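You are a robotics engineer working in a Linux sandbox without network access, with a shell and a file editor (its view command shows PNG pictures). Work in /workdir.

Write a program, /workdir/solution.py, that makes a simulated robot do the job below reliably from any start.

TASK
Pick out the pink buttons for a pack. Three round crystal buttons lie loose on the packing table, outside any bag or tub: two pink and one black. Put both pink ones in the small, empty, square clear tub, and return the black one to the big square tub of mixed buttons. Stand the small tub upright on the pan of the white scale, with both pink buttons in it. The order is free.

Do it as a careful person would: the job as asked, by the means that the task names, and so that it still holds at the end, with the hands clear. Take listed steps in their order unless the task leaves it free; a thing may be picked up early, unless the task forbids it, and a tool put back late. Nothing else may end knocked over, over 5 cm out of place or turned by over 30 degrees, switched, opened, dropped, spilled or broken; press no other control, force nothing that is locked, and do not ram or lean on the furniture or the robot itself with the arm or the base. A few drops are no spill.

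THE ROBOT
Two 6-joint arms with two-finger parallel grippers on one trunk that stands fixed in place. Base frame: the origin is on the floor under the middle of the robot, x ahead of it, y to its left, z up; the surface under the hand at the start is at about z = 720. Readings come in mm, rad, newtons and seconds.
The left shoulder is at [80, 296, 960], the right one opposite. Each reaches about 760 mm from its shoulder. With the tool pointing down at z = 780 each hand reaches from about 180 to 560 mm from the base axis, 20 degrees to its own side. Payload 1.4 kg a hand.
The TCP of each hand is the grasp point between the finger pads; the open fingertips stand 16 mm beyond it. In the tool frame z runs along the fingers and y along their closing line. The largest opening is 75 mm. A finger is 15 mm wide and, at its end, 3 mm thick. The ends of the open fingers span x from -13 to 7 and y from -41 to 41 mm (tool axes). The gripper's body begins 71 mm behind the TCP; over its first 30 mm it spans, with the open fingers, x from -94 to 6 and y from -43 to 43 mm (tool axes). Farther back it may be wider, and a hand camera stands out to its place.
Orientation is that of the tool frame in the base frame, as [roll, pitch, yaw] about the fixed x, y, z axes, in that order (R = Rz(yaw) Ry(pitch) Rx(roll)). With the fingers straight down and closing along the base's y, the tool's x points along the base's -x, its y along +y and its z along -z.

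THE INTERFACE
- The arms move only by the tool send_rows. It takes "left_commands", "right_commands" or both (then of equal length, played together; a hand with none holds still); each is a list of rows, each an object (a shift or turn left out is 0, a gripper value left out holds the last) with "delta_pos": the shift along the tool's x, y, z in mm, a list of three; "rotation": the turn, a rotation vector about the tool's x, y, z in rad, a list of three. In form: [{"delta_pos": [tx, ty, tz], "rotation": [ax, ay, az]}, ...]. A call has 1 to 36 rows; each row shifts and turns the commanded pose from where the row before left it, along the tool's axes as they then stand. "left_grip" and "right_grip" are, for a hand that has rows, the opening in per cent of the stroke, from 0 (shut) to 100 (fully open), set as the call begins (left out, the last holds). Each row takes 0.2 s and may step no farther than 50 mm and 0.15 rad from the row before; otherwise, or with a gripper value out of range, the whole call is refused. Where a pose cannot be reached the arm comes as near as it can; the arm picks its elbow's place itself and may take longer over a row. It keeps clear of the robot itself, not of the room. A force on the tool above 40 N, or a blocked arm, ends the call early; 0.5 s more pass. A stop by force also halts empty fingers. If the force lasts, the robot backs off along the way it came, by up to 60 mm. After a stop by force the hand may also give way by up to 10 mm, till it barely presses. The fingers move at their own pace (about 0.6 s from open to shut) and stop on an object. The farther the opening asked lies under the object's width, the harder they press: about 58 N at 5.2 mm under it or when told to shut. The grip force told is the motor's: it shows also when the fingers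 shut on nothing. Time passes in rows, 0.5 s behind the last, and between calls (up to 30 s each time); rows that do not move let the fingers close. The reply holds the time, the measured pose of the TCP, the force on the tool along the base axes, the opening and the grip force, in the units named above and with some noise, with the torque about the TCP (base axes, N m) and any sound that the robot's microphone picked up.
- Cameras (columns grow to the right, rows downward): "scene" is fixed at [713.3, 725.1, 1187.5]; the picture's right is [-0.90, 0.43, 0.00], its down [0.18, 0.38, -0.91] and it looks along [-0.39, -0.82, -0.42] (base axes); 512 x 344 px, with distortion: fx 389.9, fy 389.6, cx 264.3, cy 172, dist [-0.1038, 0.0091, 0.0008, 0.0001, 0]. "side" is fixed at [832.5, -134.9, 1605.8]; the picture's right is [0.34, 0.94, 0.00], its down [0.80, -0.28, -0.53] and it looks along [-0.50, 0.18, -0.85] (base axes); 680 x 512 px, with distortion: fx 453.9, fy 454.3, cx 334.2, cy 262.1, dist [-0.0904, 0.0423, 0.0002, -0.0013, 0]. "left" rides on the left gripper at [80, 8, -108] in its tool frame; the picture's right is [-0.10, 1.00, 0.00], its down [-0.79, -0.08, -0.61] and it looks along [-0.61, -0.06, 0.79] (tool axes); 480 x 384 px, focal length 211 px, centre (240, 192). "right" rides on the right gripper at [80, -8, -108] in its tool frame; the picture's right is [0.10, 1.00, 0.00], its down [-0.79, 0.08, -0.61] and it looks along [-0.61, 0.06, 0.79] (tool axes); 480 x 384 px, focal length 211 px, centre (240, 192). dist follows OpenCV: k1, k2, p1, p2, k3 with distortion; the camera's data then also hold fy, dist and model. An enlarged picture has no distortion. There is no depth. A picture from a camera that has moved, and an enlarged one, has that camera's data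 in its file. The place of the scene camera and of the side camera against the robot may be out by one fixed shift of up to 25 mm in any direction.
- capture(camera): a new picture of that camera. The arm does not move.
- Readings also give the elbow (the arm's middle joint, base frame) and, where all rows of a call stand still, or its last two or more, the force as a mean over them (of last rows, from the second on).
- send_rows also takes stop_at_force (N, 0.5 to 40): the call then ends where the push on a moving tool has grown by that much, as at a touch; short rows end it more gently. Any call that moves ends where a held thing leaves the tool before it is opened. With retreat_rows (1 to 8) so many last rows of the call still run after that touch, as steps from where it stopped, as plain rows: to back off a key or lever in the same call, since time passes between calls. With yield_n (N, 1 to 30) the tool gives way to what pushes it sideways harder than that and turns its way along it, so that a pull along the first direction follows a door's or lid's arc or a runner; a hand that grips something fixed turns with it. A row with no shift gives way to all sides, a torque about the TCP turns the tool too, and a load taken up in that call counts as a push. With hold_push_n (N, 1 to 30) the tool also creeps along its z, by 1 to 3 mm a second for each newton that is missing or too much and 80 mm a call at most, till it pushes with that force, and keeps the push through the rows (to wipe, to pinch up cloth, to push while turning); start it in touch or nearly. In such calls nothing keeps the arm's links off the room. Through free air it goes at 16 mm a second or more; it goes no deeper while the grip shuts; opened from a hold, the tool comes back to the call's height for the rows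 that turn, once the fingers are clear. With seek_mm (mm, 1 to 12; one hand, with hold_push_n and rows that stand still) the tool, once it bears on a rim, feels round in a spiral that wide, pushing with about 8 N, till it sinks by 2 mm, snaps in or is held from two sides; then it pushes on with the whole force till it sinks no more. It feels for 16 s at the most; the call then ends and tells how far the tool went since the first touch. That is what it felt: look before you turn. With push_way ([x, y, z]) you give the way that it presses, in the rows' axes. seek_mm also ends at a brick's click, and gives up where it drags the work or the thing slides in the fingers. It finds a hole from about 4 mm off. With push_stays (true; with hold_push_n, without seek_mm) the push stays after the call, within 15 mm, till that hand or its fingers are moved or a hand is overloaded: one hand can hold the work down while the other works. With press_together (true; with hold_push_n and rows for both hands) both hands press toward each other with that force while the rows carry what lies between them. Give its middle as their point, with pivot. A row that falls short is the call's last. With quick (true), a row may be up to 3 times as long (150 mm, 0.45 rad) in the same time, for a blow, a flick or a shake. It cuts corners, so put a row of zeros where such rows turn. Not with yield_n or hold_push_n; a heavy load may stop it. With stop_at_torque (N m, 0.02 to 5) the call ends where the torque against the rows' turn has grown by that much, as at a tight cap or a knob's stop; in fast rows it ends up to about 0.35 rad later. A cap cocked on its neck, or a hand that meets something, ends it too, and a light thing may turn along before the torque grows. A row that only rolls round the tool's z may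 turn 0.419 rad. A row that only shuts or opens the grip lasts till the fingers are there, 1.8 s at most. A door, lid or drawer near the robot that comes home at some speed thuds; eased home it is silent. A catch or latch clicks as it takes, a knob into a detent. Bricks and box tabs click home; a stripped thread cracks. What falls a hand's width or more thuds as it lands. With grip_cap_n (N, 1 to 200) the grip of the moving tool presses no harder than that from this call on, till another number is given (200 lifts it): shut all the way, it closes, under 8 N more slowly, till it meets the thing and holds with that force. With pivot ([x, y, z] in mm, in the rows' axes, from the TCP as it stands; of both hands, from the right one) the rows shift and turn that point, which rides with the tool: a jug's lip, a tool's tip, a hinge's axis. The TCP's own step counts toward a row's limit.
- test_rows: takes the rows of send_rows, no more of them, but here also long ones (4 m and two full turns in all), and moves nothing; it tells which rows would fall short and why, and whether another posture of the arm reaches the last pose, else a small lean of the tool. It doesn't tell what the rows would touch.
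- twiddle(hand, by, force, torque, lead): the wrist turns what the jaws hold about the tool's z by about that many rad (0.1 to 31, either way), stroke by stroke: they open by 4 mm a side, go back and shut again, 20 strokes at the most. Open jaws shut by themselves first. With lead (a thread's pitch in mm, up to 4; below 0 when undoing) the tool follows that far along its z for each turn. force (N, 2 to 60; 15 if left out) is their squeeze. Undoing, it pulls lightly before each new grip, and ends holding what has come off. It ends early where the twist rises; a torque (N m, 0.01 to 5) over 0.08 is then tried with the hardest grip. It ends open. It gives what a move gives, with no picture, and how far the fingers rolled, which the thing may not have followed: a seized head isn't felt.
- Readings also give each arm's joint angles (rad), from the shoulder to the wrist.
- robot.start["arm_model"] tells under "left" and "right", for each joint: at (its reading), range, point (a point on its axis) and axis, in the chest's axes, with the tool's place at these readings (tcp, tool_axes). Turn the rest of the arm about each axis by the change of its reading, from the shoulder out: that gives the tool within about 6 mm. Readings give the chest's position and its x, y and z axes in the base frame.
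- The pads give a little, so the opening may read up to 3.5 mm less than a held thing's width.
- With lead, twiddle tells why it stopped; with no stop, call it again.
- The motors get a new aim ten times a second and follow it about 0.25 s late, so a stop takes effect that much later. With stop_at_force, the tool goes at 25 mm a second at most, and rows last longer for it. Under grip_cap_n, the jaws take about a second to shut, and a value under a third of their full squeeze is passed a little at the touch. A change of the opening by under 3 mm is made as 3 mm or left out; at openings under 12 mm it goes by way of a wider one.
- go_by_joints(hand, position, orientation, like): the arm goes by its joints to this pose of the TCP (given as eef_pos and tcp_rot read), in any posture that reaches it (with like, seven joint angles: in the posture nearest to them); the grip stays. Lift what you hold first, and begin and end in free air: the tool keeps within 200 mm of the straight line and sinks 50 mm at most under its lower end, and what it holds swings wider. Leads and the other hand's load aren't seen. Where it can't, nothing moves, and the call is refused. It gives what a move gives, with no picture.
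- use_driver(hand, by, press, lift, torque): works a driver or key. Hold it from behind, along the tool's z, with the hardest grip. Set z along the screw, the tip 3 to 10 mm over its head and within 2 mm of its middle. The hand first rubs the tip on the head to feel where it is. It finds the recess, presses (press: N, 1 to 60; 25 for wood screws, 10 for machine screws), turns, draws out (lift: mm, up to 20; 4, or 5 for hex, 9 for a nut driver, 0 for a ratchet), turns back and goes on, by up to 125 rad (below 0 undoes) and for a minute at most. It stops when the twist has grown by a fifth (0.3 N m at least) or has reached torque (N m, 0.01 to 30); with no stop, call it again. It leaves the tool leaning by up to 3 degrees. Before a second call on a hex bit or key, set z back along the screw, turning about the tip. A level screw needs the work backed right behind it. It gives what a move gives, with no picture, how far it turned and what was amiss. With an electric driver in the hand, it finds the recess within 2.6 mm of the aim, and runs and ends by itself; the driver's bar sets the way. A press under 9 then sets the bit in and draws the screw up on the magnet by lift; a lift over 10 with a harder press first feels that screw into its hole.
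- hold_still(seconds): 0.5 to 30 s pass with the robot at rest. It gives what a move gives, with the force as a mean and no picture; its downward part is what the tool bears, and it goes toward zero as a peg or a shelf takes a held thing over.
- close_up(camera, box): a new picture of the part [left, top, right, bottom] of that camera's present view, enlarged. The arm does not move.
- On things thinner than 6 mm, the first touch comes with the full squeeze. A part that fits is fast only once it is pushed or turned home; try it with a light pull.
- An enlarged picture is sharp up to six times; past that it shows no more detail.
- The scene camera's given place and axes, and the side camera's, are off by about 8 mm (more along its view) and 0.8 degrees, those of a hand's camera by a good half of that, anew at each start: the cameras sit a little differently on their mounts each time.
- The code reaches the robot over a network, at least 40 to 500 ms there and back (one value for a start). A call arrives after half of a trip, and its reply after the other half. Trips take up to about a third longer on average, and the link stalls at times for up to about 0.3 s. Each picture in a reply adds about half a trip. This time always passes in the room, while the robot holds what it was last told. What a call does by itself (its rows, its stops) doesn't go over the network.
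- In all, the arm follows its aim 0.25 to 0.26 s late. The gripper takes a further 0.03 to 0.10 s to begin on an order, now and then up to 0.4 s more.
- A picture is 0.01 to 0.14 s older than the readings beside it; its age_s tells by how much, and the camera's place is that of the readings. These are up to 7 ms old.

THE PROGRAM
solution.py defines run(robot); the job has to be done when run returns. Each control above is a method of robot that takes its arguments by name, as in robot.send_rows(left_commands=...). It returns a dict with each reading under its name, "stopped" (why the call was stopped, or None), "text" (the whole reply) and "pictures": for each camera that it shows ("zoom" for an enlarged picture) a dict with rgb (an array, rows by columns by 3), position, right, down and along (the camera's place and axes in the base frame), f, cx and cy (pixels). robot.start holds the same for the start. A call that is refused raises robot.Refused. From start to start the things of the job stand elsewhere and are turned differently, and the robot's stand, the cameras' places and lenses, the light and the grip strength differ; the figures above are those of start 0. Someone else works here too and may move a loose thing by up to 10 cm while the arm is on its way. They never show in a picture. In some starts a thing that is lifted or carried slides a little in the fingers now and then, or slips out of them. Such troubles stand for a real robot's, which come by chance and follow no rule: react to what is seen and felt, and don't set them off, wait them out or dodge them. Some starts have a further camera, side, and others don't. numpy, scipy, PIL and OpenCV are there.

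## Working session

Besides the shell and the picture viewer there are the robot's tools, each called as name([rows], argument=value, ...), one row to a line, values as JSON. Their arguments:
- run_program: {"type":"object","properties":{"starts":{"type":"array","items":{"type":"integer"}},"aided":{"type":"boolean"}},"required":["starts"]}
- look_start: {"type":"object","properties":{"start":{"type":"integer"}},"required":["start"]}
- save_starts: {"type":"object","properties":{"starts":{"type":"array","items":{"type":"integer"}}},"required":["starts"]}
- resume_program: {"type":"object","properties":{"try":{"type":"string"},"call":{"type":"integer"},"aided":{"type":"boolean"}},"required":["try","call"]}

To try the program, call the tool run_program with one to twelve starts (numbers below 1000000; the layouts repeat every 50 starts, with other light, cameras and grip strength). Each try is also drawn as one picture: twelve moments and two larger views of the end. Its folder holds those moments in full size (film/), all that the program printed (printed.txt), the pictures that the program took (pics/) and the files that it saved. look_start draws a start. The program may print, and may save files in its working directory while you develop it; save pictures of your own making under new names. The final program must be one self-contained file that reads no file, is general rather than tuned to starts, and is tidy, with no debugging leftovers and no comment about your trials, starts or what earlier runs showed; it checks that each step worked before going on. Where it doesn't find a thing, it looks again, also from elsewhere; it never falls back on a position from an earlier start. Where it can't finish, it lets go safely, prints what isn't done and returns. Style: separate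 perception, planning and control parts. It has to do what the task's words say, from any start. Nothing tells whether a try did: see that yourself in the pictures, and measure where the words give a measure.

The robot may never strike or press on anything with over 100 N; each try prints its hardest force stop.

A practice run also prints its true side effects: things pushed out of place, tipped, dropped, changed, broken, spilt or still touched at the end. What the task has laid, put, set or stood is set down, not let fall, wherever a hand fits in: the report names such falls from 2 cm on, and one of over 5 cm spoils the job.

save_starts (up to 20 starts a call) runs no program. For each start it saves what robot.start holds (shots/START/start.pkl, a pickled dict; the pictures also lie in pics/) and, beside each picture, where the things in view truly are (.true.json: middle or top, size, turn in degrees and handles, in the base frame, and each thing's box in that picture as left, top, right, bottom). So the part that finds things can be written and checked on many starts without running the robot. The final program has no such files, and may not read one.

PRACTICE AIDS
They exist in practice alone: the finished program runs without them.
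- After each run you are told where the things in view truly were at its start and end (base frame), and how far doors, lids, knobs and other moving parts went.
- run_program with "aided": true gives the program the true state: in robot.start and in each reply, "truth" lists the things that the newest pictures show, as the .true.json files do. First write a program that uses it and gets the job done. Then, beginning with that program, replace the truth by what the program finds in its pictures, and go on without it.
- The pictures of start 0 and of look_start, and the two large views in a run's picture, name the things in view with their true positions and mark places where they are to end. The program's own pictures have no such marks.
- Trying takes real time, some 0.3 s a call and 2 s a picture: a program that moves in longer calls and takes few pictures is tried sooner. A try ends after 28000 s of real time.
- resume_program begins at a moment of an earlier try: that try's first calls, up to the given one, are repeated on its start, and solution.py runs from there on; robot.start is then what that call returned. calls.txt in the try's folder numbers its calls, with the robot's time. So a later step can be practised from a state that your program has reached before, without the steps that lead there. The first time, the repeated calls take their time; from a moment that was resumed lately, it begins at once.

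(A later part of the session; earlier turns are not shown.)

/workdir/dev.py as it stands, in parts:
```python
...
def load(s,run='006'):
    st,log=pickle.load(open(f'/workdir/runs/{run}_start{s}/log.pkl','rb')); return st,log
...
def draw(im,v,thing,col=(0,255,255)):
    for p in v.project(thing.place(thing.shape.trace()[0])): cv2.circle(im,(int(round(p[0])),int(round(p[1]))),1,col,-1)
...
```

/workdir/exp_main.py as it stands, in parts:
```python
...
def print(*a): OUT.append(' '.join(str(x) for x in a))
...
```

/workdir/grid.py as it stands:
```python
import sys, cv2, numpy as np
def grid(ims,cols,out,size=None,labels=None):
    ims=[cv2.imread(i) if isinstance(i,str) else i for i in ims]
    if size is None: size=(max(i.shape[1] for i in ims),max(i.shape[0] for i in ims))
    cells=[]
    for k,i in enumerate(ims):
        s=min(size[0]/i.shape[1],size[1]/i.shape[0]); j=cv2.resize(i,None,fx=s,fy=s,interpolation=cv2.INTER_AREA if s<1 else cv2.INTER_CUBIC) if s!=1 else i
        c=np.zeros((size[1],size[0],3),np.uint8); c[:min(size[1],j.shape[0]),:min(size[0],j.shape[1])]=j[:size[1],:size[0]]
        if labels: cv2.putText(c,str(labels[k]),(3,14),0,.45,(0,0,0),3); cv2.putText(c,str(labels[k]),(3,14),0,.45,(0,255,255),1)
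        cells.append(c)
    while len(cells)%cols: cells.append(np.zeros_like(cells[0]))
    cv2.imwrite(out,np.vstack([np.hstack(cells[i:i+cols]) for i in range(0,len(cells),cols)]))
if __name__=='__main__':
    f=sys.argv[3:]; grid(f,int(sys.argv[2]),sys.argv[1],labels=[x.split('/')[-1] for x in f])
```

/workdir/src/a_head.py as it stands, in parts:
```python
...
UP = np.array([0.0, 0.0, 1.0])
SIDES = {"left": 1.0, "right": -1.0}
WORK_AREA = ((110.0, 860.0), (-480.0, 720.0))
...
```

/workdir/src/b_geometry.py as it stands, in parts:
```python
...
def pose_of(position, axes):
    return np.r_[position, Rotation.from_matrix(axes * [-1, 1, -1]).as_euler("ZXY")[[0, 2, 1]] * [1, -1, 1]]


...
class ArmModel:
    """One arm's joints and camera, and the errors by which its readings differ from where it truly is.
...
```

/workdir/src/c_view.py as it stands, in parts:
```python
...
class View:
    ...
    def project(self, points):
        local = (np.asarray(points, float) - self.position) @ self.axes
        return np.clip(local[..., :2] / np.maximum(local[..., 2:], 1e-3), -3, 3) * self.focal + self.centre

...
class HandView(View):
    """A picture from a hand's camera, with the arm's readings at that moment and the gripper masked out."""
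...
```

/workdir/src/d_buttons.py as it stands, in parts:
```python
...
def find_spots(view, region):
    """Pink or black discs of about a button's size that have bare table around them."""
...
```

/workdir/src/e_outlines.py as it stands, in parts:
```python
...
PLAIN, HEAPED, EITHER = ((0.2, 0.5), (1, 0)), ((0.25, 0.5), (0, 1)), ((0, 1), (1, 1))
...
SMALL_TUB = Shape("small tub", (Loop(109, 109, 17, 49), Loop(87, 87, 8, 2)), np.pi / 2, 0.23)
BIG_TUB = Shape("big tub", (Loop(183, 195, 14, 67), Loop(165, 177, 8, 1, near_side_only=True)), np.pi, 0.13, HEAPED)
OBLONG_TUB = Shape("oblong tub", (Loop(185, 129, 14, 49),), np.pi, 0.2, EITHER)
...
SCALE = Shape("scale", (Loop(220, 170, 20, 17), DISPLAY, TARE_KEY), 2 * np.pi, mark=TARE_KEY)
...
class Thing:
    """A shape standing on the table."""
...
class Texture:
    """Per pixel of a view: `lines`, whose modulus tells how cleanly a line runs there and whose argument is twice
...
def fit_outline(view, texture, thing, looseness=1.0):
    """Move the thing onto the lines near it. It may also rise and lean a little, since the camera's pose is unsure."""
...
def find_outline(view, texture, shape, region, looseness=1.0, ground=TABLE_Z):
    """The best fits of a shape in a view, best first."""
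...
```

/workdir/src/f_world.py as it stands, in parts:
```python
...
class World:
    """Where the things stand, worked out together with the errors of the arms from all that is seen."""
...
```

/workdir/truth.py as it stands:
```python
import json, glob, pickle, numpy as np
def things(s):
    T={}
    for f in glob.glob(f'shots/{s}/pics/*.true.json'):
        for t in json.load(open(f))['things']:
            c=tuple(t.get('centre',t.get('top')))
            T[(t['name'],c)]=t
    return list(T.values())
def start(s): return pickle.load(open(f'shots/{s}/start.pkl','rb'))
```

```bash
cd /workdir && grep -v '  go' runs/011_start0/out.txt | cut -c1-230; echo; grep -v '  go' runs/011_start2/out.txt | cut -c1-230 | head -40
```

```text
[0] grip side=l asked=[75.] width=74.90
[22] grip side=r asked=[75.] width=74.90
[44] survey 0scale=[ 561. -175.    1.    5.] 1small tub=[288. 103.  81.   4.] 2big tub=[543.  81.   7.   9.] 3oblong tub=[595. 539.  94.   3.] 4pink=[311. -60.   0.   5.] 5pink=[461. 252.   0.   5.] 6black=[603. 242.   0.   4.]
[45] grip side=r asked=[28.] width=27.00
[48] sight view=14 thing=pink ok=True at=[315.9 -59.1 720. ] moved=[4.7 0.4 0. ] turned=0.00
[51] sight view=15 thing=pink ok=True at=[317.1 -57.4 720. ] moved=[1.2 1.7 0. ] turned=0.00
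[60] lower touched=True off=[-0.7  0.4 22.1  0.3 -0.  -0.1]
[61] straddle corner=[-4.9 -3.6  4.1] floor=724.12 ahead=4.57 aside=-0.67 window=[-0.4 12. ] size=0.96 score=0.92 angles=[ 0.3 -0.  -0.1]
[62] grip side=r asked=[0.] width=13.00
[66] sight view=17 thing=small tub ok=True at=[292.2 102.8 720. ] moved=[ 4.5 -0.1  0. ] turned=2.80
[76] lower touched=True off=[ 0.1  0.6 28.5  0.   0.4  0.2]
[76] set_down corner=[-16.   13.3  10.5] opening=13.00
[77] grip side=r asked=[24.] width=24.10
[82] sight view=18 thing=small tub ok=True at=[295.5 101.9 720. ] moved=[ 3.3 -0.9  0. ] turned=-3.08
[82] packed places=[[-11.4  11.9   5. ]]
[83] grip side=l asked=[28.] width=27.40
[87] sight view=19 thing=pink ok=True at=[462.3 249.5 720. ] moved=[ 1.  -2.3  0. ] turned=0.00
[89] sight view=20 thing=pink ok=True at=[463.6 247.5 720. ] moved=[ 1.4 -2.   0. ] turned=0.00
[100] lower touched=True off=[ 0.2  0.3 19.4 -0.2 -0.1  0.2]
[101] straddle corner=[-5.6  1.1  1.4] floor=721.40 ahead=5.11 aside=-0.74 window=[-0.3 12. ] size=0.98 score=0.83 angles=[-0.2 -0.1  0.2]
[102] grip side=l asked=[0.] width=13.00
[106] sight view=22 thing=small tub ok=True at=[286.9 104.  720. ] moved=[-8.7  2.1  0. ] turned=0.36
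[117] lower touched=True off=[ 0.8 -1.7 24.2 -0.2  0.3 -0. ]
[117] set_down corner=[11.8  2.5  6.2] opening=13.00
[118] grip side=l asked=[24.] width=24.10
[122] sight view=23 thing=small tub ok=True at=[286.  104.3 720. ] moved=[-0.9  0.3  0. ] turned=-2.04
[122] packed places=[[-15.5   7.8   5. ] [  9.2  -4.    5. ]]
[123] grip side=l asked=[28.] width=28.10
[126] sight view=24 thing=black ok=True at=[604.7 241.1 720. ] moved=[ 1.3 -1.   0. ] turned=0.00
[128] sight view=25 thing=black ok=True at=[606.4 236.6 720. ] moved=[ 1.7 -4.6  0. ] turned=0.00
[139] lower touched=True off=[ 1.7 -0.2 18.9 -0.2  0.7  0.2]
[140] straddle corner=[-1.5  0.2  0.9] floor=720.91 ahead=2.34 aside=-1.28 window=[-0.8  7.4] size=0.92 score=0.80 angles=[-0.2  0.7  0.2]
[141] grip side=l asked=[0.] width=13.00
[145] sight view=27 thing=big tub ok=True at=[544.2  76.5 720. ] moved=[ 1.1 -4.8  0. ] turned=-0.18
[163] lower touched=False off=[-0.3 -0.   0.4 -0.2  0.4 -0. ]
[163] set_down corner=[-37.9   3.    9.3] opening=13.00
[164] grip side=l asked=[24.] width=24.10
[167] grip side=r asked=[26.] width=27.00
[171] sight view=28 thing=scale ok=False at=[ 561.  -175.5  720. ] moved=[0. 0. 0.] turned=0.00
[174] sight view=29 thing=scale ok=True at=[ 567.8 -171.   720. ] moved=[6.9 4.5 0. ] turned=-1.28
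[177] sight view=30 thing=small tub ok=True at=[292.3 101.6 720. ] moved=[ 6.3 -2.7  0. ] turned=2.59
[179] sight view=31 thing=small tub ok=False at=[292.3 101.6 720. ] moved=[0. 0. 0.] turned=0.00
[182] sight view=32 thing=small tub ok=True at=[295.  102.2 720. ] moved=[2.7 0.6 0. ] turned=-0.33
[184] sight view=33 thing=small tub ok=False at=[295.  102.2 720. ] moved=[0. 0. 0.] turned=0.00
[187] sight view=34 thing=small tub ok=True at=[292.9 100.4 720. ] moved=[-2.1 -1.8  0. ] turned=0.66
[189] sight view=35 thing=small tub ok=False at=[292.9 100.4 720. ] moved=[0. 0. 0.] turned=0.00
[192] sight view=36 thing=small tub ok=True at=[295.  101.8 720. ] moved=[2.1 1.5 0. ] turned=-1.40
[194] sight view=37 thing=small tub ok=False at=[295.  101.8 720. ] moved=[0. 0. 0.] turned=0.00
[197] sight view=38 thing=small tub ok=True at=[294.3 100.4 720. ] moved=[-0.6 -1.5  0. ] turned=0.83
[197] SETBACK why=the small tub does not show from near by
[198] grip side=l asked=[28.] width=28.10
[199] grip side=r asked=[28.] width=27.00
[200] end real=409.32

[0] grip side=l asked=[75.] width=75.10
[22] grip side=r asked=[75.] width=75.10
[44] survey 0scale=[ 499. -176.    0.    2.] 1small tub=[257. 127.  33.   2.] 2big tub=[605.  66.   2.   5.] 3oblong tub=[497. 508.  94.   2.] 4pink=[396. -40.   0.   5.] 5pink=[392. -23.   0.   3.] 6black=[565. 348.   0.   3.]
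[45] grip side=l asked=[28.] width=27.00
[49] sight view=14 thing=pink ok=False at=[395.9 -39.6 720. ] moved=[0. 0. 0.] turned=0.00
[52] sight view=15 thing=pink ok=True at=[392.3 -40.9 720. ] moved=[-3.6 -1.3  0. ] turned=0.00
[54] sight view=16 thing=pink ok=True at=[388.6 -39.1 720. ] moved=[-3.7  1.8  0. ] turned=0.00
[62] lower touched=True off=[-0.2 -0.1 34.1  0.2 -0.2  0.3]
[63] straddle corner=[-0.5  5.8 16.2] floor=736.15 ahead=-5.19 aside=0.43 window=[-0.3 12. ] size=0.94 score=0.87 angles=[ 0.2 -0.2  0.3]
[67] lower touched=False off=[-1.7  6.   0.  -0.1 -1.4  0. ]
[68] straddle corner=[-2.6 23.2 16.3] floor=736.15 ahead=11.79 aside=2.38 window=[-0.3 12. ] size=0.98 score=0.88 angles=[-0.1 -1.4  0. ]
[72] lower touched=False off=[ 0.5  0.3  0.7  0.1 -0.2 -0.1]
[73] straddle corner=[ 0.6 17.8 16.9] floor=736.15 ahead=6.54 aside=-0.87 window=[-0.3 12. ] size=0.98 score=0.86 angles=[ 0.1 -0.2 -0.1]
[74] grip side=l asked=[0.] width=13.00
[78] sight view=20 thing=small tub ok=True at=[257.4 133.9 720. ] moved=[0.  6.9 0. ] turned=-1.71
[87] lower touched=True off=[ 1.   0.3 30.1  0.3  0.1  0.1]
[87] set_down corner=[ 1.5  4.  12.1] opening=13.20
[88] grip side=l asked=[24.] width=24.00
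[92] sight view=21 thing=small tub ok=True at=[261.3 130.3 720. ] moved=[ 3.9 -3.6  0. ] turned=0.17
[92] packed places=[[ 2.4 -6.3  5. ]]
[93] grip side=r asked=[28.] width=27.00
[97] sight view=22 thing=pink ok=False at=[392.1 -23.3 720. ] moved=[0. 0. 0.] turned=0.00
[100] sight view=23 thing=pink ok=False at=[392.1 -23.3 720. ] moved=[0. 0. 0.] turned=0.00
[103] sight view=24 thing=pink ok=False at=[392.1 -23.3 720. ] moved=[0. 0. 0.] turned=0.00
[106] sight view=25 thing=pink ok=False at=[392.1 -23.3 720. ] moved=[0. 0. 0.] turned=0.00
[106] SETBACK why=the pink is not where it was
[107] grip side=l asked=[28.] width=28.10
[107] grip side=r asked=[28.] width=27.00
[107] grip side=l asked=[28.] width=28.10
[111] sight view=26 thing=black ok=True at=[590.8 340.5 720. ] moved=[26.2 -7.2  0. ] turned=0.00
[113] sight view=27 thing=black ok=True at=[562.3 339.3 720. ] moved=[-28.5  -1.1   0. ] turned=0.00
[116] sight view=28 thing=black ok=True at=[562.8 341.7 720. ] moved=[0.5 2.4 0. ] turned=0.00
[126] lower touched=True off=[-0.8  0.1 33.1  0.   0.1 -0. ]
[127] straddle corner=[-6.6 -0.4 15.1] floor=735.13 ahead=-1.82 aside=-0.02 window=[-0.4 12. ] size=0.94 score=0.81 angles=[ 0.   0.1 -0. ]
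[129] lower touched=False off=[-0.1 -1.1 -3.2 -0.2 -0.2 -0. ]
[130] straddle corner=[-14.4  -2.1  11.9] floor=731.92 ahead=4.90 aside=-1.35 window=[-0.3 12. ] size=0.98 score=0.84 angles=[-0.2 -0.2 -0. ]
[131] grip side=l asked=[0.] width=12.70
[135] sight view=31 thing=big tub ok=False at=[605.5  65.9 720. ] moved=[0. 0. 0.] turned=0.00
[138] sight view=32 thing=big tub ok=False at=[605.5  65.9 720. ] moved=[0. 0. 0.] turned=0.00
[141] sight view=33 thing=big tub ok=False at=[605.5  65.9 720. ] moved=[0. 0. 0.] turned=0.00
```

```bash
cd /workdir && grep -n '  go' runs/011_start0/out.txt | sed -n '14,62p' | cut -d' ' -f1,4- | cut -c1-150 | sed 's/  */ /g'
```

```text
16:[41] go side=r n=1 to=[ 420. -300. 970. -22. 32. 0.] d=133.88 miss_before=[ 2.5 0.9 2.7 0.1 0.7 -0. ]
19:[45] go side=r n=1 to=[289.2 -74.6 889.2 33.7 10. 0. ] d=270.77 miss_before=[4.2 6.8 4.7 1.9 1.6 1.3]
21:[48] go side=r n=1 to=[307.1 -67.4 815. 43.3 8. 0. ] d=78.19 miss_before=[-0.6 -0.9 1.3 0.4 0. 0. ]
22:[49] go side=r n=1 to=[307.1 -67.4 815. 43.3 8. 0. ] d=6.73 miss_before=[3.7 2. 5.3 0.1 0.7 0.1]
24:[51] go side=r n=1 to=[316.3 -58.2 758.8 43.3 8. 0. ] d=57.28 miss_before=[-0.9 -1.5 -0.8 0.1 -0.1 -0.3]
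25:[52] go side=r n=1 to=[316.3 -58.2 753.1 43.3 8. 0. ] d=4.75 miss_before=[-3.2 -0.4 -2.2 0.1 -0.3 0.2]
26:[53] go side=r n=1 to=[316.3 -58.2 748.9 43.3 8. 0. ] d=3.61 miss_before=[ 0.8 0.3 -0.7 -0.1 -0.3 0. ]
27:[54] go side=r n=1 to=[316.3 -58.2 746.6 43.3 8. 0. ] d=4.52 miss_before=[1.9 2.1 1.2 0.1 0.7 0. ]
28:[55] go side=r n=1 to=[316.3 -58.2 741.7 43.3 8. 0. ] d=3.77 miss_before=[-0.3 -1.4 -1.4 -0.2 -0.1 -0.1]
29:[56] go side=r n=1 to=[316.3 -58.2 738.5 43.3 8. 0. ] d=3.58 miss_before=[-0.6 0.4 0.3 0.2 -0.4 -0.1]
30:[57] go side=r n=1 to=[316.3 -58.2 737.5 43.3 8. 0. ] d=3.68 miss_before=[ 0.8 -0.8 2.5 -0.1 -0.3 -0.1]
31:[58] go side=r n=1 to=[316.3 -58.2 737.3 43.3 8. 0. ] d=3.57 miss_before=[-0.7 0.2 3.3 0.2 0.1 0. ]
35:[62] go side=r n=1 to=[315.5 -57.4 752.9 43.4 8. 0.1] d=12.00 miss_before=[-0.7 0.7 3.6 0.1 -0. 0.1]
36:[63] go side=r n=1 to=[309.2 -63.9 815. 43.5 7.7 -0.1] d=65.11 miss_before=[ 0. -0.5 -2.4 0.1 -0.2 -0.1]
37:[64] go side=r n=1 to=[270.9 86.6 809. 60.5 6. 0. ] d=155.65 miss_before=[-1.6 -0.7 0.7 0.2 -0.2 -0.1]
39:[66] go side=r n=1 to=[276.3 85.7 809. 63.3 6. 0. ] d=6.04 miss_before=[ 1.2 -1.2 4.4 -0.4 0.6 -0.1]
40:[67] go side=r n=1 to=[278.6 90.2 760.6 63.3 6. 0. ] d=48.00 miss_before=[-0.7 1. -0.6 0. -0.1 0.5]
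41:[68] go side=r n=1 to=[279.6 92.3 758.8 63.3 6. 0. ] d=3.64 miss_before=[ 1. 1.1 1.6 -0. 0.4 -0.3]
42:[69] go side=r n=1 to=[279.6 92.3 753.6 63.3 6. 0. ] d=4.37 miss_before=[-1.6 -2.1 -1.7 0. -0.5 0.1]
43:[70] go side=r n=1 to=[279.6 92.3 752.1 63.3 6. 0. ] d=4.64 miss_before=[ 1.1 2.9 2. -0.1 0.3 0.1]
44:[71] go side=r n=1 to=[279.6 92.3 747.3 63.3 6. 0. ] d=3.68 miss_before=[ 1.1 -0.2 -1.2 -0.1 -0.1 -0.3]
45:[72] go side=r n=1 to=[279.6 92.3 744.5 63.3 6. 0. ] d=3.68 miss_before=[-0.5 -1. 0.7 0.2 -0.1 0.1]
46:[73] go side=r n=1 to=[279.6 92.3 743.5 63.3 6. 0. ] d=3.61 miss_before=[ 0.7 0.5 2.5 -0. 0.3 -0. ]
47:[74] go side=r n=1 to=[279.6 92.3 743.3 63.3 6. 0. ] d=3.56 miss_before=[ 0.4 0.5 3.3 -0. 0.3 -0. ]
51:[77] go side=r n=1 to=[276.7 85.9 809. 63.3 6.2 0.3] d=62.48 miss_before=[-0.2 -0.2 3.6 0. 0.2 0.3]
52:[78] go side=r n=1 to=[276.7 85.9 809. 63.3 6.2 0.3] d=9.24 miss_before=[-1.7 -3.6 -8.3 -0. -1.5 0.1]
53:[79] go side=r n=1 to=[275.3 82.2 889.2 50. 10. 0. ] d=77.23 miss_before=[0.3 1.9 3.2 0.1 0.6 0.1]
57:[83] go side=r n=2 to=[ 250. -430. 980. -25. 0. 0.] d=517.69 miss_before=[-2.1 -3.5 -2.2 0.8 -0.4 0.5]
58:[84] go side=l n=1 to=[435.5 258.8 890.5 -16.8 10. 0. ] d=263.59 miss_before=[ 3.8 -3.3 1.4 1.4 0.1 -1.1]
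60:[87] go side=l n=1 to=[450.3 251. 815. -7.1 8. 0. ] d=78.42 miss_before=[-1.9 -0.2 0.8 -0.1 0.2 -0.2]
62:[89] go side=l n=1 to=[462.5 247.7 758.8 -7.1 8. 0. ] d=58.65 miss_before=[-0.5 0.7 0.9 -0.1 0.1 -0. ]
63:[90] go side=l n=1 to=[462.5 247.7 753.6 -7.1 8. 0. ] d=4.50 miss_before=[ 2.8 0.1 -1.8 -0.1 0.1 -0. ]
64:[91] go side=l n=1 to=[462.5 247.7 749.8 -7.1 8. 0. ] d=3.63 miss_before=[ 0.9 -0.2 -0.3 0.2 -0.1 0. ]
65:[92] go side=l n=1 to=[462.5 247.7 746.9 -7.1 8. 0. ] d=3.53 miss_before=[ 0. -0.4 0.6 -0.1 0.1 0.1]
66:[93] go side=l n=1 to=[462.5 247.7 743.3 -7.1 8. 0. ] d=3.50 miss_before=[-0.1 -0.1 -0. -0. 0.1 0.1]
67:[94] go side=l n=1 to=[462.5 247.7 739.7 -7.1 8. 0. ] d=3.51 miss_before=[-0.3 -0. -0.1 -0.1 -0.3 0. ]
68:[95] go side=l n=1 to=[462.5 247.7 737.4 -7.1 8. 0. ] d=3.73 miss_before=[ 1.3 -0.2 1.2 0.3 0.4 -0. ]
69:[96] go side=l n=1 to=[462.5 247.7 734.6 -7.1 8. 0. ] d=3.50 miss_before=[ 0.1 -0.1 0.7 -0.1 0.2 0.1]
70:[97] go side=l n=1 to=[462.5 247.7 734.5 -7.1 8. 0. ] d=3.51 miss_before=[ 0.2 -0.1 3.4 -0. 0. -0.1]
71:[98] go side=l n=1 to=[462.5 247.7 734.2 -7.1 8. 0. ] d=3.51 miss_before=[0.1 0.3 3.2 0. 0. 0.2]
75:[102] go side=l n=1 to=[462.8 249.1 750.1 -7.2 8.1 0.5] d=12.00 miss_before=[ 0.3 1.4 3.9 -0.1 0.1 0.5]
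76:[103] go side=l n=1 to=[448.5 250.5 815. -7.2 6.8 0.2] d=73.78 miss_before=[-5.6 0.6 -8.3 -0. -1.3 -0.3]
77:[104] go side=l n=1 to=[281.7 126.1 809. -40. 15. 0. ] d=208.88 miss_before=[ 0.6 0.3 1.7 -0.1 0.3 -0. ]
79:[106] go side=l n=1 to=[272.9 128.1 809. -39.7 15. 0. ] d=11.00 miss_before=[ 1.2 -1.4 3.1 0.3 0.4 0.1]
80:[107] go side=l n=1 to=[282.7 120. 761.3 -39.7 15. 0. ] d=48.91 miss_before=[ 1.4 -0.5 -0.2 -0.4 0. -0.1]
81:[108] go side=l n=1 to=[287.3 116.2 757.4 -39.7 15. 0. ] d=10.61 miss_before=[-3.7 2. -0.4 0.1 -0.3 0.2]
82:[109] go side=l n=1 to=[287.3 116.2 753.8 -39.7 15. 0. ] d=3.57 miss_before=[ 0.2 -0.7 -0. 0.2 0.2 -0.1]
83:[110] go side=l n=1 to=[287.3 116.2 751.1 -39.7 15. 0. ] d=3.92 miss_before=[ 1.4 -1.1 0.8 0.2 0.1 -0.1]
84:[111] go side=l n=1 to=[287.3 116.2 747.5 -39.7 15. 0. ] d=3.67 miss_before=[ 1. 0.5 -0.1 -0.1 0.3 -0.1]
```

View /workdir/runs/011_start2/film.png

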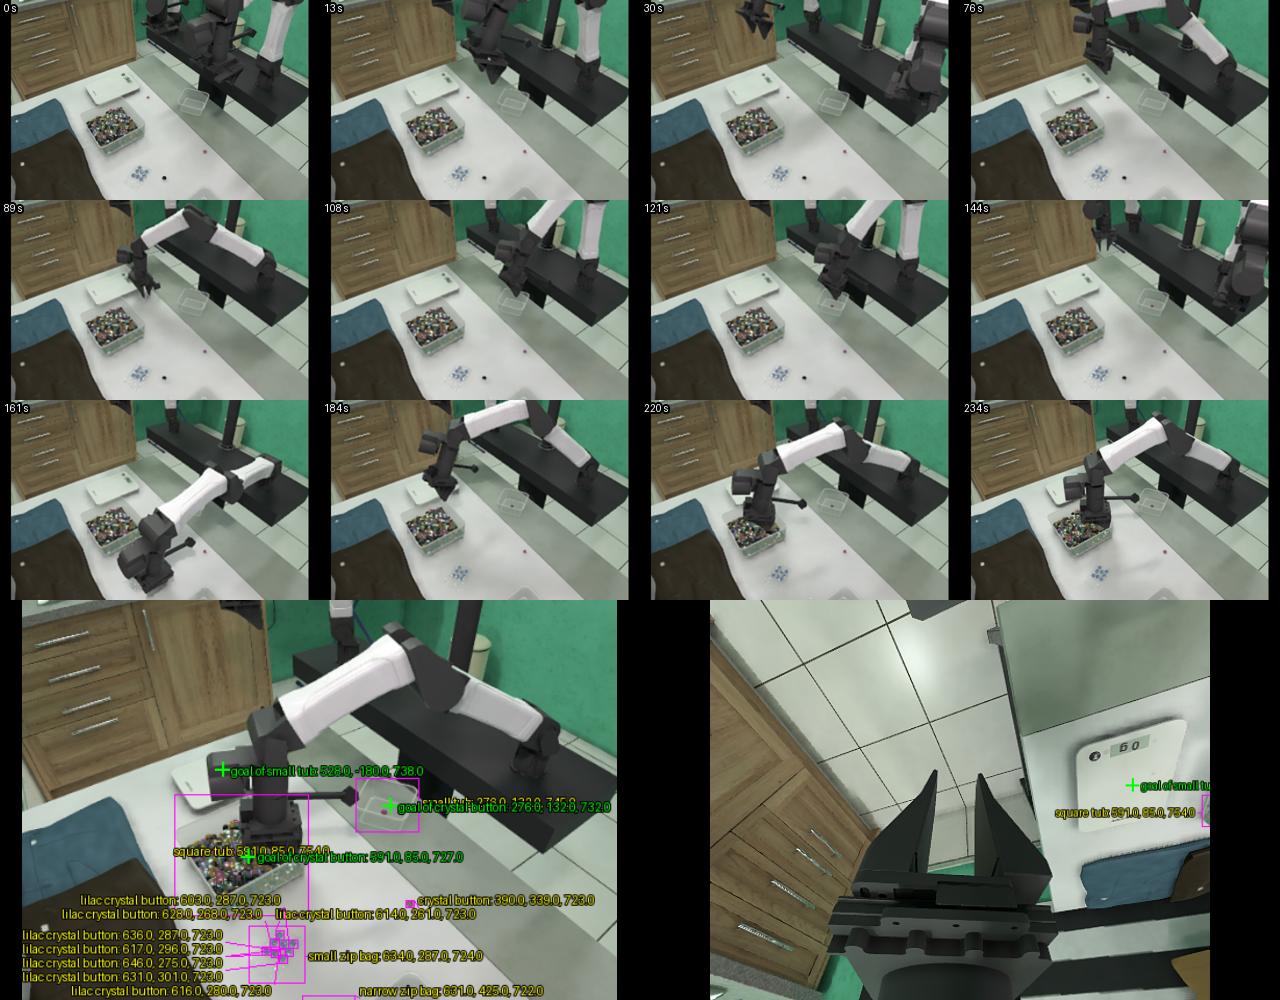

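```bash
cd /workdir && cat > sv.py <<'E'
"""sv.py run start views... : show logged views with the believed things drawn in"""
from dev import *
from grid import grid
def logged(run,s):
    st,L=pickle.load(open(f'runs/{int(run):03d}_start{s}/views.pkl','rb')); return st,L
def mkview(st,l,errors=None):
    m=ArmModel(st,l['side']); m.errors=l['errors'] if errors is None else errors; return HandView(l['picture'],m,l['joints'],l['opening'])
SH={s.name:s for s in(SMALL_TUB,BIG_TUB,SCALE,OBLONG_TUB)}
if __name__=='__main__':
    st,L=logged(*sys.argv[1:3]); ims=[];lab=[]
    for k in map(int,sys.argv[3:]):
        l=L[k]; v=mkview(st,l); im=v.rgb[...,::-1].copy()
        for n,(p,y) in l['things'].items(): draw(im,v,Thing(SH[n],p,y))
        for n,p in l['buttons']: q=v.project(p+2.5*UP); cv2.circle(im,(int(q[0]),int(q[1])),14,(0,255,0),1)
        if im.shape[1]<900: im=np.hstack([im,np.zeros_like(im)]) if any(L[int(j)]['picture']['rgb'].shape[1]>900 for j in sys.argv[3:]) else im
        ims.append(im); lab.append(f"{k} {l['side']} call {l['call']} "+str(np.r_[v.tcp,np.degrees(pose_of(v.tcp,v.tool)[3:])].round()))
    wide=ims[0].shape[1]>900
    grid(ims,2 if wide else 3,'v/a.png',size=(720,288) if wide else (480,384),labels=lab)
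E
python sv.py 11 2 0 1 2 3 4 5 6 8 9 10 11 12; grep -v '  go' runs/011_start2/out.txt | cut -c1-200 | sed -n '41,52p'
```

```text
[144] sight view=34 thing=big tub ok=True at=[604.2  65.1 720. ] moved=[-1.3 -0.7  0. ] turned=0.87
[146] sight view=35 thing=big tub ok=False at=[604.2  65.1 720. ] moved=[0. 0. 0.] turned=0.00
[149] sight view=36 thing=big tub ok=False at=[604.2  65.1 720. ] moved=[0. 0. 0.] turned=0.00
[152] sight view=37 thing=big tub ok=True at=[591.7  62.5 720. ] moved=[-12.5  -2.7   0. ] turned=-1.02
[154] sight view=38 thing=big tub ok=False at=[591.7  62.5 720. ] moved=[0. 0. 0.] turned=0.00
[157] sight view=39 thing=big tub ok=True at=[608.4  67.5 720. ] moved=[16.7  5.   0. ] turned=-88.56
[159] sight view=40 thing=big tub ok=True at=[608.4  66.6 720. ] moved=[ 0.  -0.9  0. ] turned=0.00
[170] lower touched=True off=[ 2.7 -1.5 10.6  0.1  0.8  0.2]
[170] set_down corner=[-65.6 -33.8  19.6] opening=12.70
[171] grip side=l asked=[24.] width=23.50
[177] SETBACK why=the left arm falls short of its goal
[178] grip side=l asked=[28.] width=27.50
```

View /workdir/v/a.png

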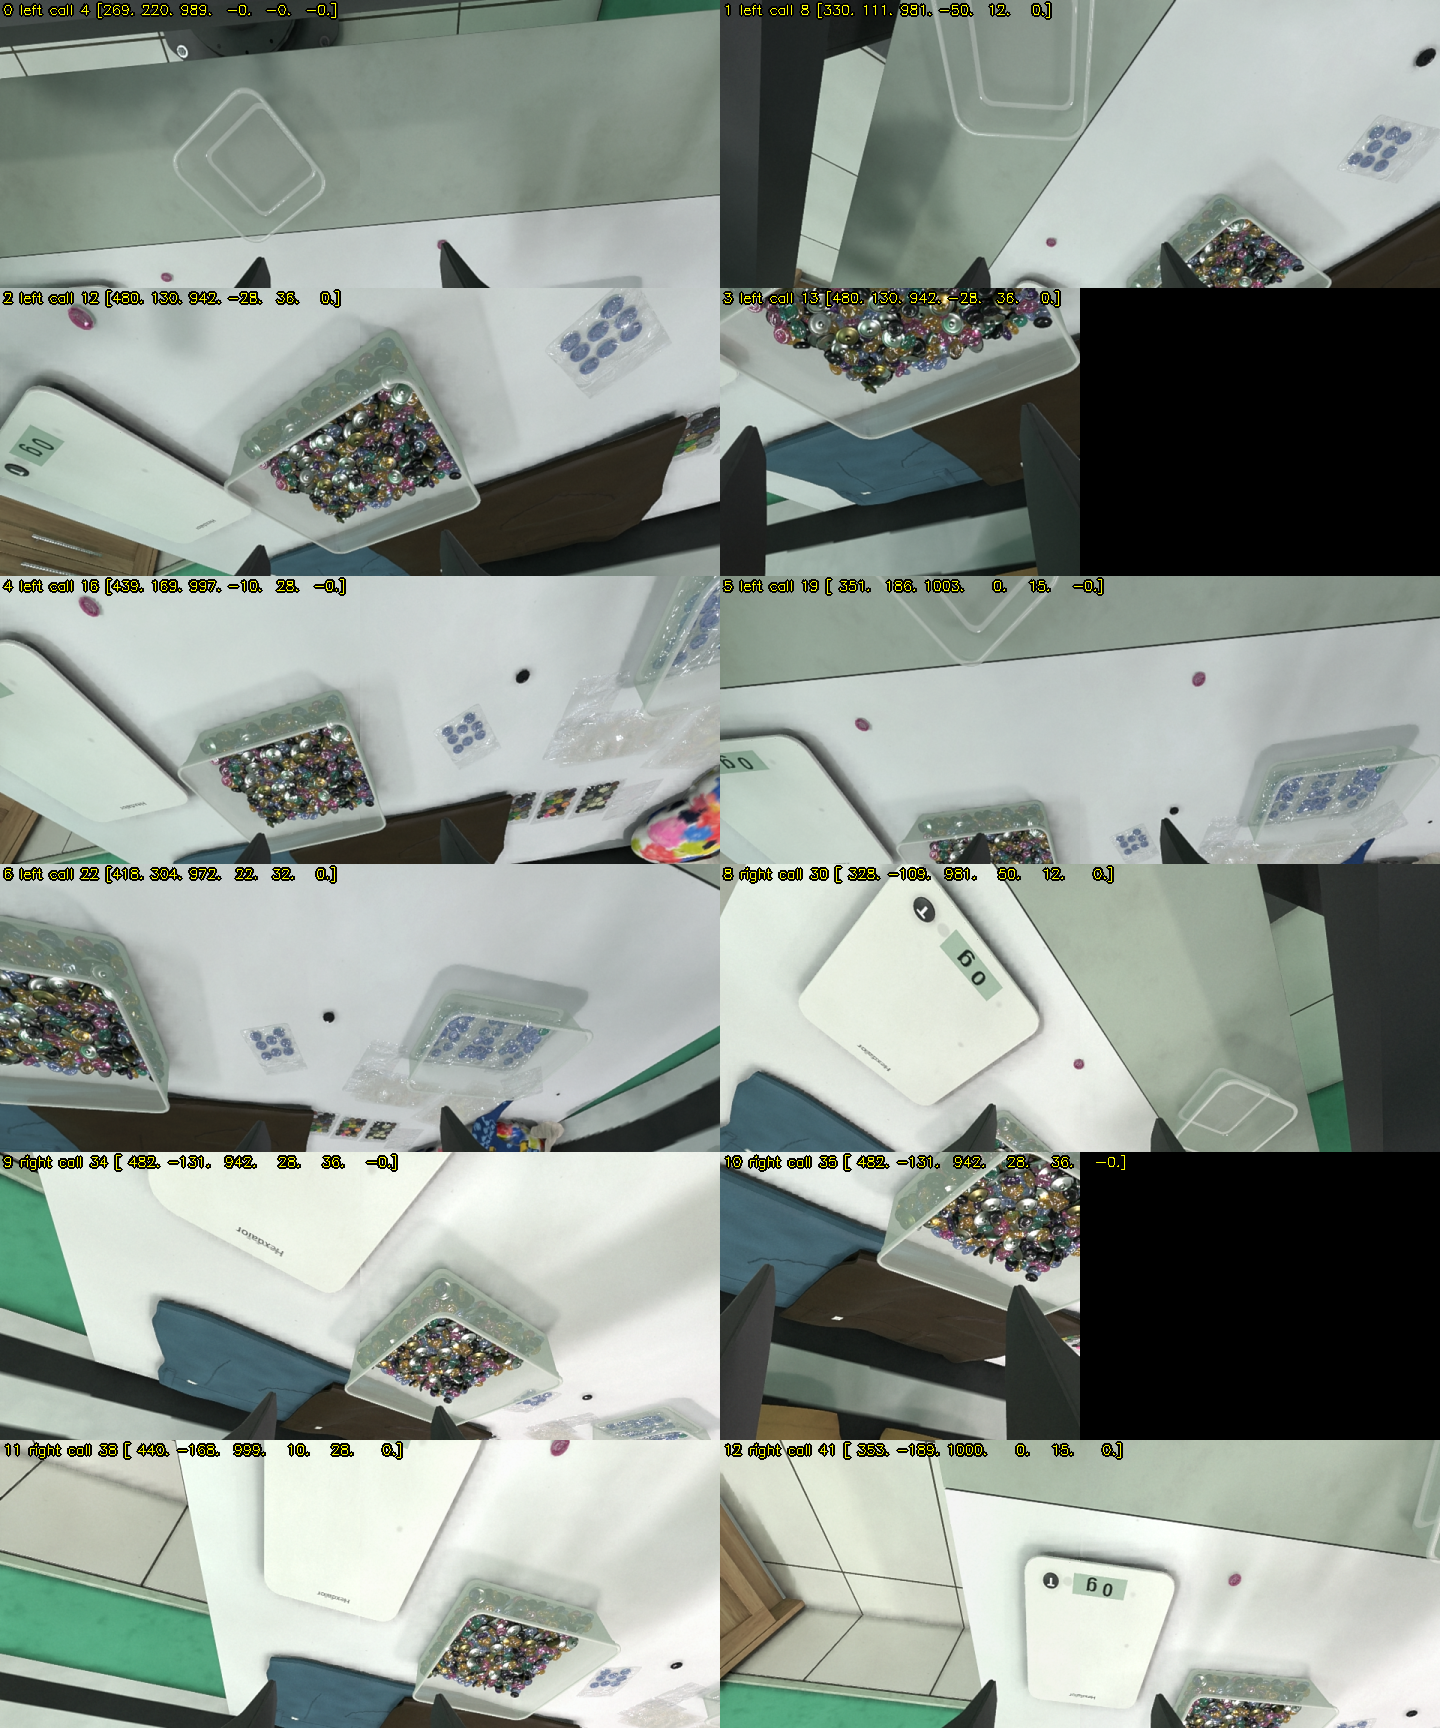

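```bash
cd /workdir && awk -F'[][]' '$2>=157' runs/011_start2/out.txt | cut -c1-150 | sed 's/  */ /g' | head -28; python sv.py 11 2 31 35 38 40 29 30; cp v/a.png v/b.png; python sv.py 11 0 27 31 17 22 16 26; python -c "
import cv2,numpy as np; cv2.imwrite('v/a.png',np.vstack([cv2.imread('v/b.png'),cv2.imread('v/a.png')]))"
```

```text
[157] sight view=39 thing=big tub ok=True at=[608.4 67.5 720. ] moved=[16.7 5. 0. ] turned=-88.56
[157] go side=l n=1 to=[555.5 138.1 827. -23. 15. 0. ] d=80.23 miss_before=[ 3.6 -2.1 9. -0. 1.2 0.4]
[159] sight view=40 thing=big tub ok=True at=[608.4 66.6 720. ] moved=[ 0. -0.9 0. ] turned=0.00
[159] go side=l n=1 to=[555.5 137.1 827. -23. 15. 0. ] d=6.19 miss_before=[-3.9 1.2 -4.3 -0.4 -0.3 -0.1]
[160] go side=l n=1 to=[565.1 133.1 788.3 -23. 15. 0. ] d=39.65 miss_before=[-1.4 -0.2 -0.8 -0.2 -0.1 -0. ]
[161] go side=l n=1 to=[570.5 130.8 786. -23. 15. 0. ] d=7.70 miss_before=[-0.6 1. 1.2 -0.1 -0. -0. ]
[162] go side=l n=1 to=[570.5 130.8 790.2 -23. 15. 0. ] d=6.89 miss_before=[ 5.8 -1.4 7.7 0.2 2. 0. ]
[163] go side=l n=1 to=[570.5 130.8 768.9 -23. 15. 0. ] d=13.55 miss_before=[-13.1 -0.3 -17.7 -0.2 -3.1 -0.7]
[164] go side=l n=1 to=[570.5 130.8 763.3 -23. 15. 0. ] d=13.76 miss_before=[-13.3 0.9 -2.1 -0.1 -3. -0.3]
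[165] go side=l n=1 to=[570.5 130.8 761.5 -23. 15. 0. ] d=5.18 miss_before=[-3.8 0.1 1.6 0.1 -0.7 -0.2]
[166] go side=l n=1 to=[570.5 130.8 759. -23. 15. 0. ] d=4.67 miss_before=[ 3.1 0.2 1. -0.1 0.6 0. ]
[167] go side=l n=1 to=[570.5 130.8 750.4 -23. 15. 0. ] d=3.55 miss_before=[-0.4 -0.5 -5.1 0. 0.1 0.1]
[168] go side=l n=1 to=[570.5 130.8 752.5 -23. 15. 0. ] d=4.40 miss_before=[ 2.3 -1.3 5.6 -0. 0.8 -0.1]
[170] lower touched=True off=[ 2.7 -1.5 10.6 0.1 0.8 0.2]
[170] set_down corner=[-65.6 -33.8 19.6] opening=12.70
[171] grip side=l asked=[24.] width=23.50
[171] go side=l n=1 to=[555.9 133.8 827. -23.2 16.4 -0.1] d=67.98 miss_before=[ 3.1 -4.7 9.3 -0.2 1.4 -0.1]
[172] go side=l n=1 to=[555.9 133.8 827. -23.2 16.4 -0.1] d=31.34 miss_before=[-10.4 15.5 -25.2 0.1 -1.2 -0.3]
[173] go side=l n=1 to=[555.9 133.8 827. -23.2 16.4 -0.1] d=41.83 miss_before=[-26.5 11. -30.4 0.4 -4.3 -0.4]
[174] go side=l n=1 to=[555.9 133.8 827. -23.2 16.4 -0.1] d=46.31 miss_before=[-29.3 8.3 -34.9 0. -4.7 -0.2]
[175] go side=l n=1 to=[555.9 133.8 827. -23.2 16.4 -0.1] d=43.08 miss_before=[-26.2 8.7 -33.1 0.2 -4.2 -0.3]
[176] go side=l n=1 to=[555.9 133.8 827. -23.2 16.4 -0.1] d=43.03 miss_before=[-26.5 8.9 -32.7 -0.2 -4.5 -0.5]
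[177] SETBACK why=the left arm falls short of its goal
[178] grip side=l asked=[28.] width=27.50
[178] go side=l n=1 to=[520.5 145.5 835. -23.3 11.8 -0.5] d=43.39 miss_before=[-27.4 7.8 -34.5 -0.1 -4.7 -0.4]
[179] go side=l n=1 to=[520.5 145.5 835. -23.3 11.8 -0.5] d=40.11 miss_before=[-18.1 7.2 -35. 0.3 -3.2 -0. ]
[180] go side=l n=1 to=[520.5 145.5 835. -23.3 11.8 -0.5] d=36.06 miss_before=[-21.9 7.6 -27.6 0. -3.5 -0.4]
[181] go side=l n=1 to=[520.5 145.5 835. -23.3 11.8 -0.5] d=34.05 miss_before=[-20.1 6.8 -26.6 -0.2 -3.5 -0.5]
```

View /workdir/v/a.png

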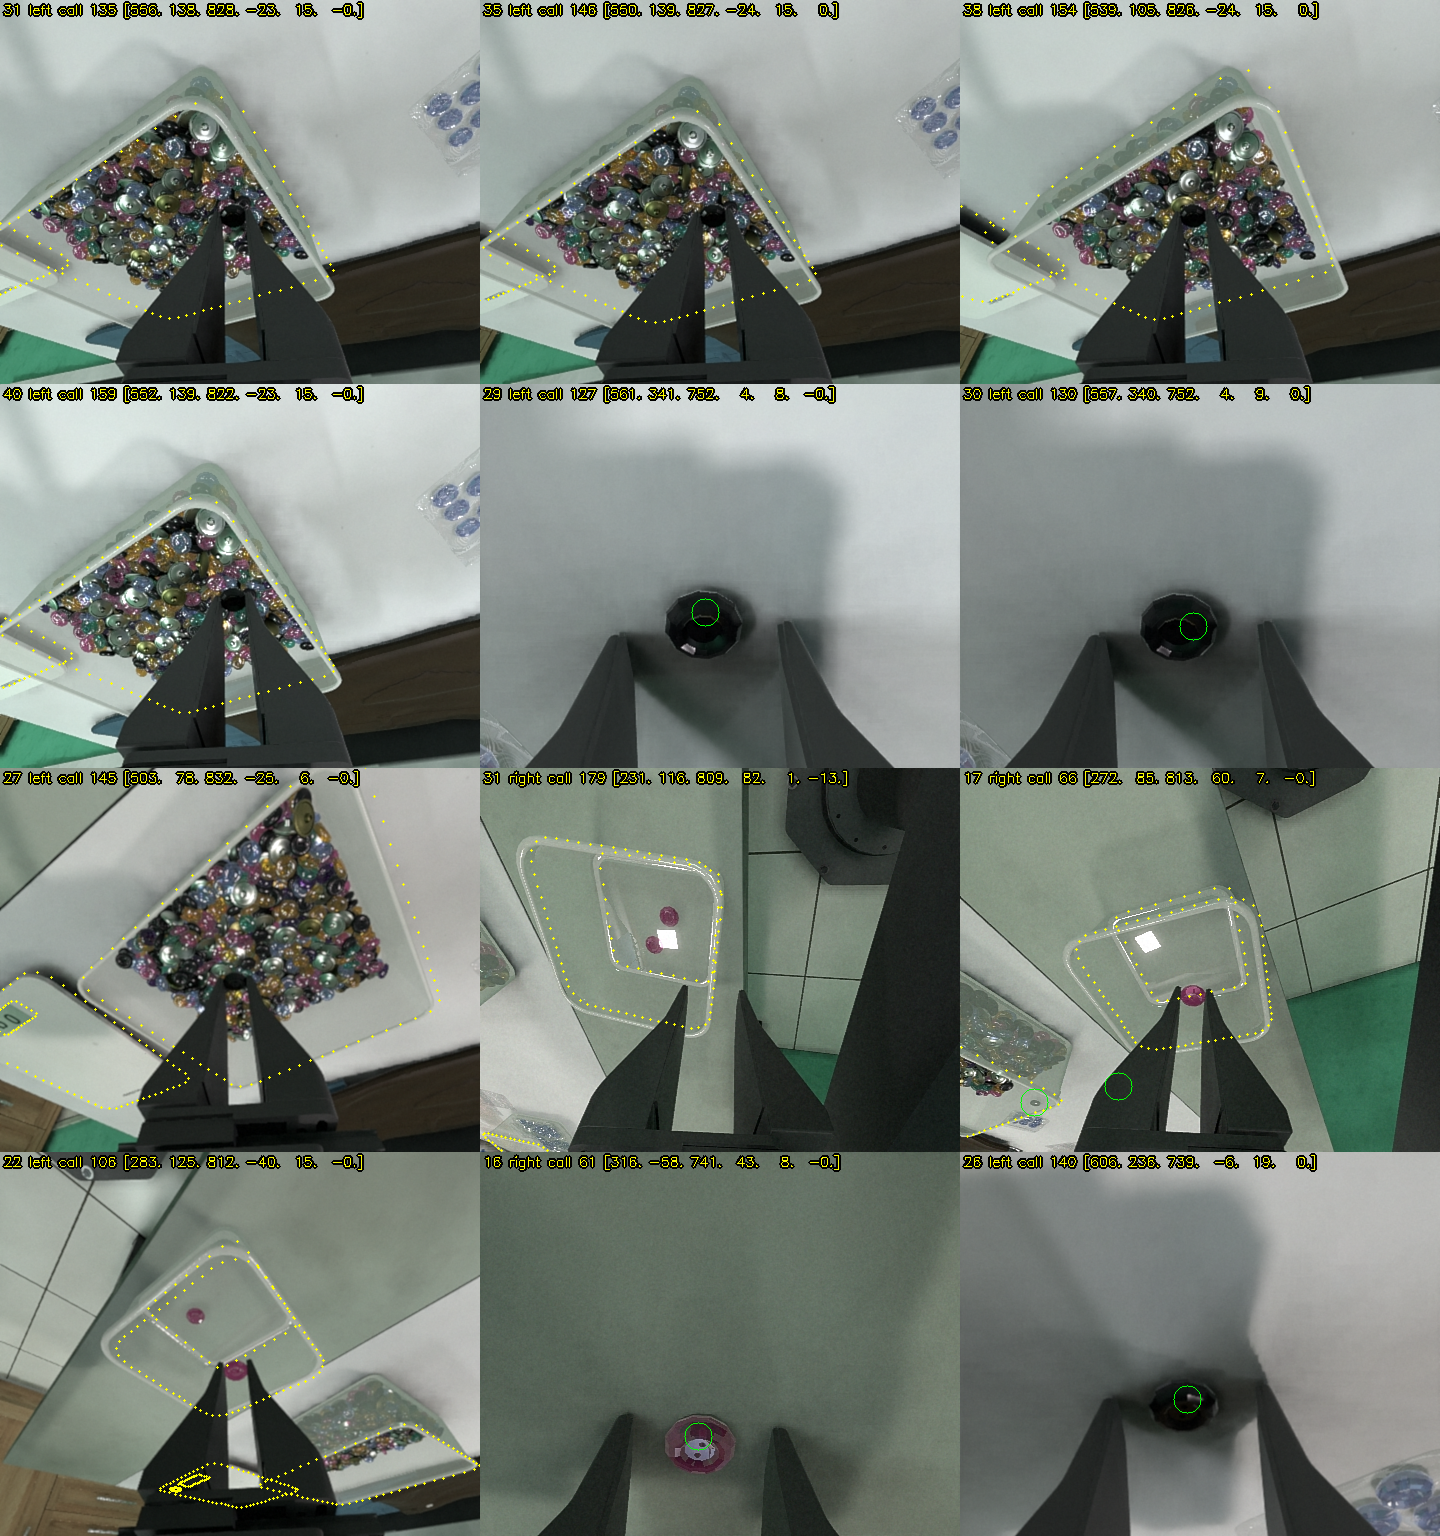

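```bash
cd /workdir && cat > t18.py <<'E'
from sv import *
st,L=logged(11,2)
print([ (k,round(L[k]['joints'][2],2)) for k in (29,31,35,38,40)])
print(np.degrees(L[40]['errors'][:6]),L[40]['errors'][6:15],np.degrees(L[40]['errors'][15:]))
for k in (0,1,2,4,5,6):
    v=mkview(st,L[k]); t=Texture(v); o=f'{k}:'
    for sh in(SCALE,SMALL_TUB,BIG_TUB,OBLONG_TUB):
        o+=f' | {sh.name[:5]}'+''.join(f' {m.score:.2f}{m.thing.position[:2].round()}{np.degrees(m.thing.yaw):.0f}' for m in find_outline(v,t,sh,WORK_AREA)[:1])
    print(o,[(s.colour[0],s.position[:2].round().tolist()) for s in find_spots(v,WORK_AREA)])
st,L=logged(11,0)
v=mkview(st,L[31]); t=Texture(v); th=Thing(SMALL_TUB,*L[31]['things']['small tub'])
import dataclasses
for lo in(.3,.6,1):
    m=fit_outline(v,t,Thing(dataclasses.replace(SMALL_TUB,filling=EITHER),th.position,th.yaw),lo); print(m and (m.score,m.thing.position), fit_outline(v,t,th,lo) is None)
E
python t18.py
```

```text
[(29, np.float64(0.72)), (31, np.float64(0.72)), (35, np.float64(0.81)), (38, np.float64(0.76)), (40, np.float64(0.77))]
[ 0.1 -1.1 -0.3  4.5  1.5  1.6] [ 0.2  0.2 -0.1  8.1 -2.8 -2.5 -4.7  1.5  8.4] [-0.1  0.3  0. ]
0: | scale 0.14[264. 525.]179 | small 0.85[283. 110.]31 | big t | oblon 0.45[416. 207.]95 [('p', [428.0, -77.0])]
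1: | scale 0.19[229.  95.]208 | small 0.74[279. 104.]33 | big t 0.53[647.  30.]89 | oblon 0.52[652.  57.]-1 [('p', [418.0, -79.0]), ('b', [591.0, 310.0])]
2: | scale 0.22[710. 283.]183 | small 0.39[ 686. -174.]-4 | big t 0.68[637.  42.]1 | oblon 0.64[652.  72.]0 [('p', [412.0, -56.0])]
4: | scale 0.48[ 585. -231.]265 | small 0.43[ 694. -171.]84 | big t 0.64[635.  39.]1 | oblon 0.61[653.  71.]1 [('p', [419.0, -60.0]), ('b', [601.0, 328.0]), ('b', [613.0, 40.0])]
5: | scale 0.41[ 555. -242.]262 | small 0.35[421. 471.]1 | big t 0.44[627.  35.]90 | oblon 0.65[538. 480.]93 [('p', [412.0, 316.0]), ('p', [424.0, -74.0])]
6: | scale 0.16[727. 592.]263 | small 0.51[804.  55.]-3 | big t 0.62[641.  37.]-1 | oblon 0.69[538. 505.]92 [('b', [608.0, 336.0])]
(np.float64(0.7239680766031438), array([295.3, 102.3, 720. ])) True
(np.float64(0.7415430103002858), array([291.1, 100.7, 720. ])) True
(np.float64(0.7597783785373329), array([289.4, 100.2, 720. ])) True
```

```bash
cd /workdir && cat > t19.py <<'E'
from sv import *
import truth
np.set_printoptions(precision=1)
def survey_of(run,s):
    st,L=logged(run,s); M={h:ArmModel(st,h) for h in SIDES}; W=World(M); V=[]; n=0
    for l in L:
        if l['errors'].any(): break
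        v=HandView(l['picture'],M[l['side']],l['joints'],l['opening'])
        if v.rgb.shape[1]>900: V.append(v)
    return st,L,W,V
if __name__=='__main__':
    st,L,W,V=survey_of(11,2)
    import glob,json
    for h in SIDES:
        F=[f for f in sorted(glob.glob('runs/011_start2/pics/*.png'))]
    print(len(F),F[:12])
E
python t19.py; head -12 runs/011_start2/calls.txt | cut -c1-150; du -sh runs/011_start2 runs; df -h . | tail -1
```

```text
75 ['runs/011_start2/pics/000_left.png', 'runs/011_start2/pics/000_right.png', 'runs/011_start2/pics/000_scene.png', 'runs/011_start2/pics/000_side.png', 'runs/011_start2/pics/003_zoom.png', 'runs/011_start2/pics/004_zoom.png', 'runs/011_start2/pics/005_zoom.png', 'runs/011_start2/pics/008_zoom.png', 'runs/011_start2/pics/009_zoom.png', 'runs/011_start2/pics/010_zoom.png', 'runs/011_start2/pics/012_zoom.png', 'runs/011_start2/pics/013_zoom.png']
1 3.0 s send_rows
2 4.3 s send_rows
3 4.5 s close_up
4 4.7 s close_up
5 4.9 s close_up
6 7.8 s send_rows
7 8.0 s close_up
8 8.2 s close_up
9 8.4 s close_up
10 10.6 s send_rows
11 10.8 s close_up
12 11.0 s close_up
61M	runs/011_start2
1.1G	runs
/dev/vda        252G  2.7G   79G   4% /
```

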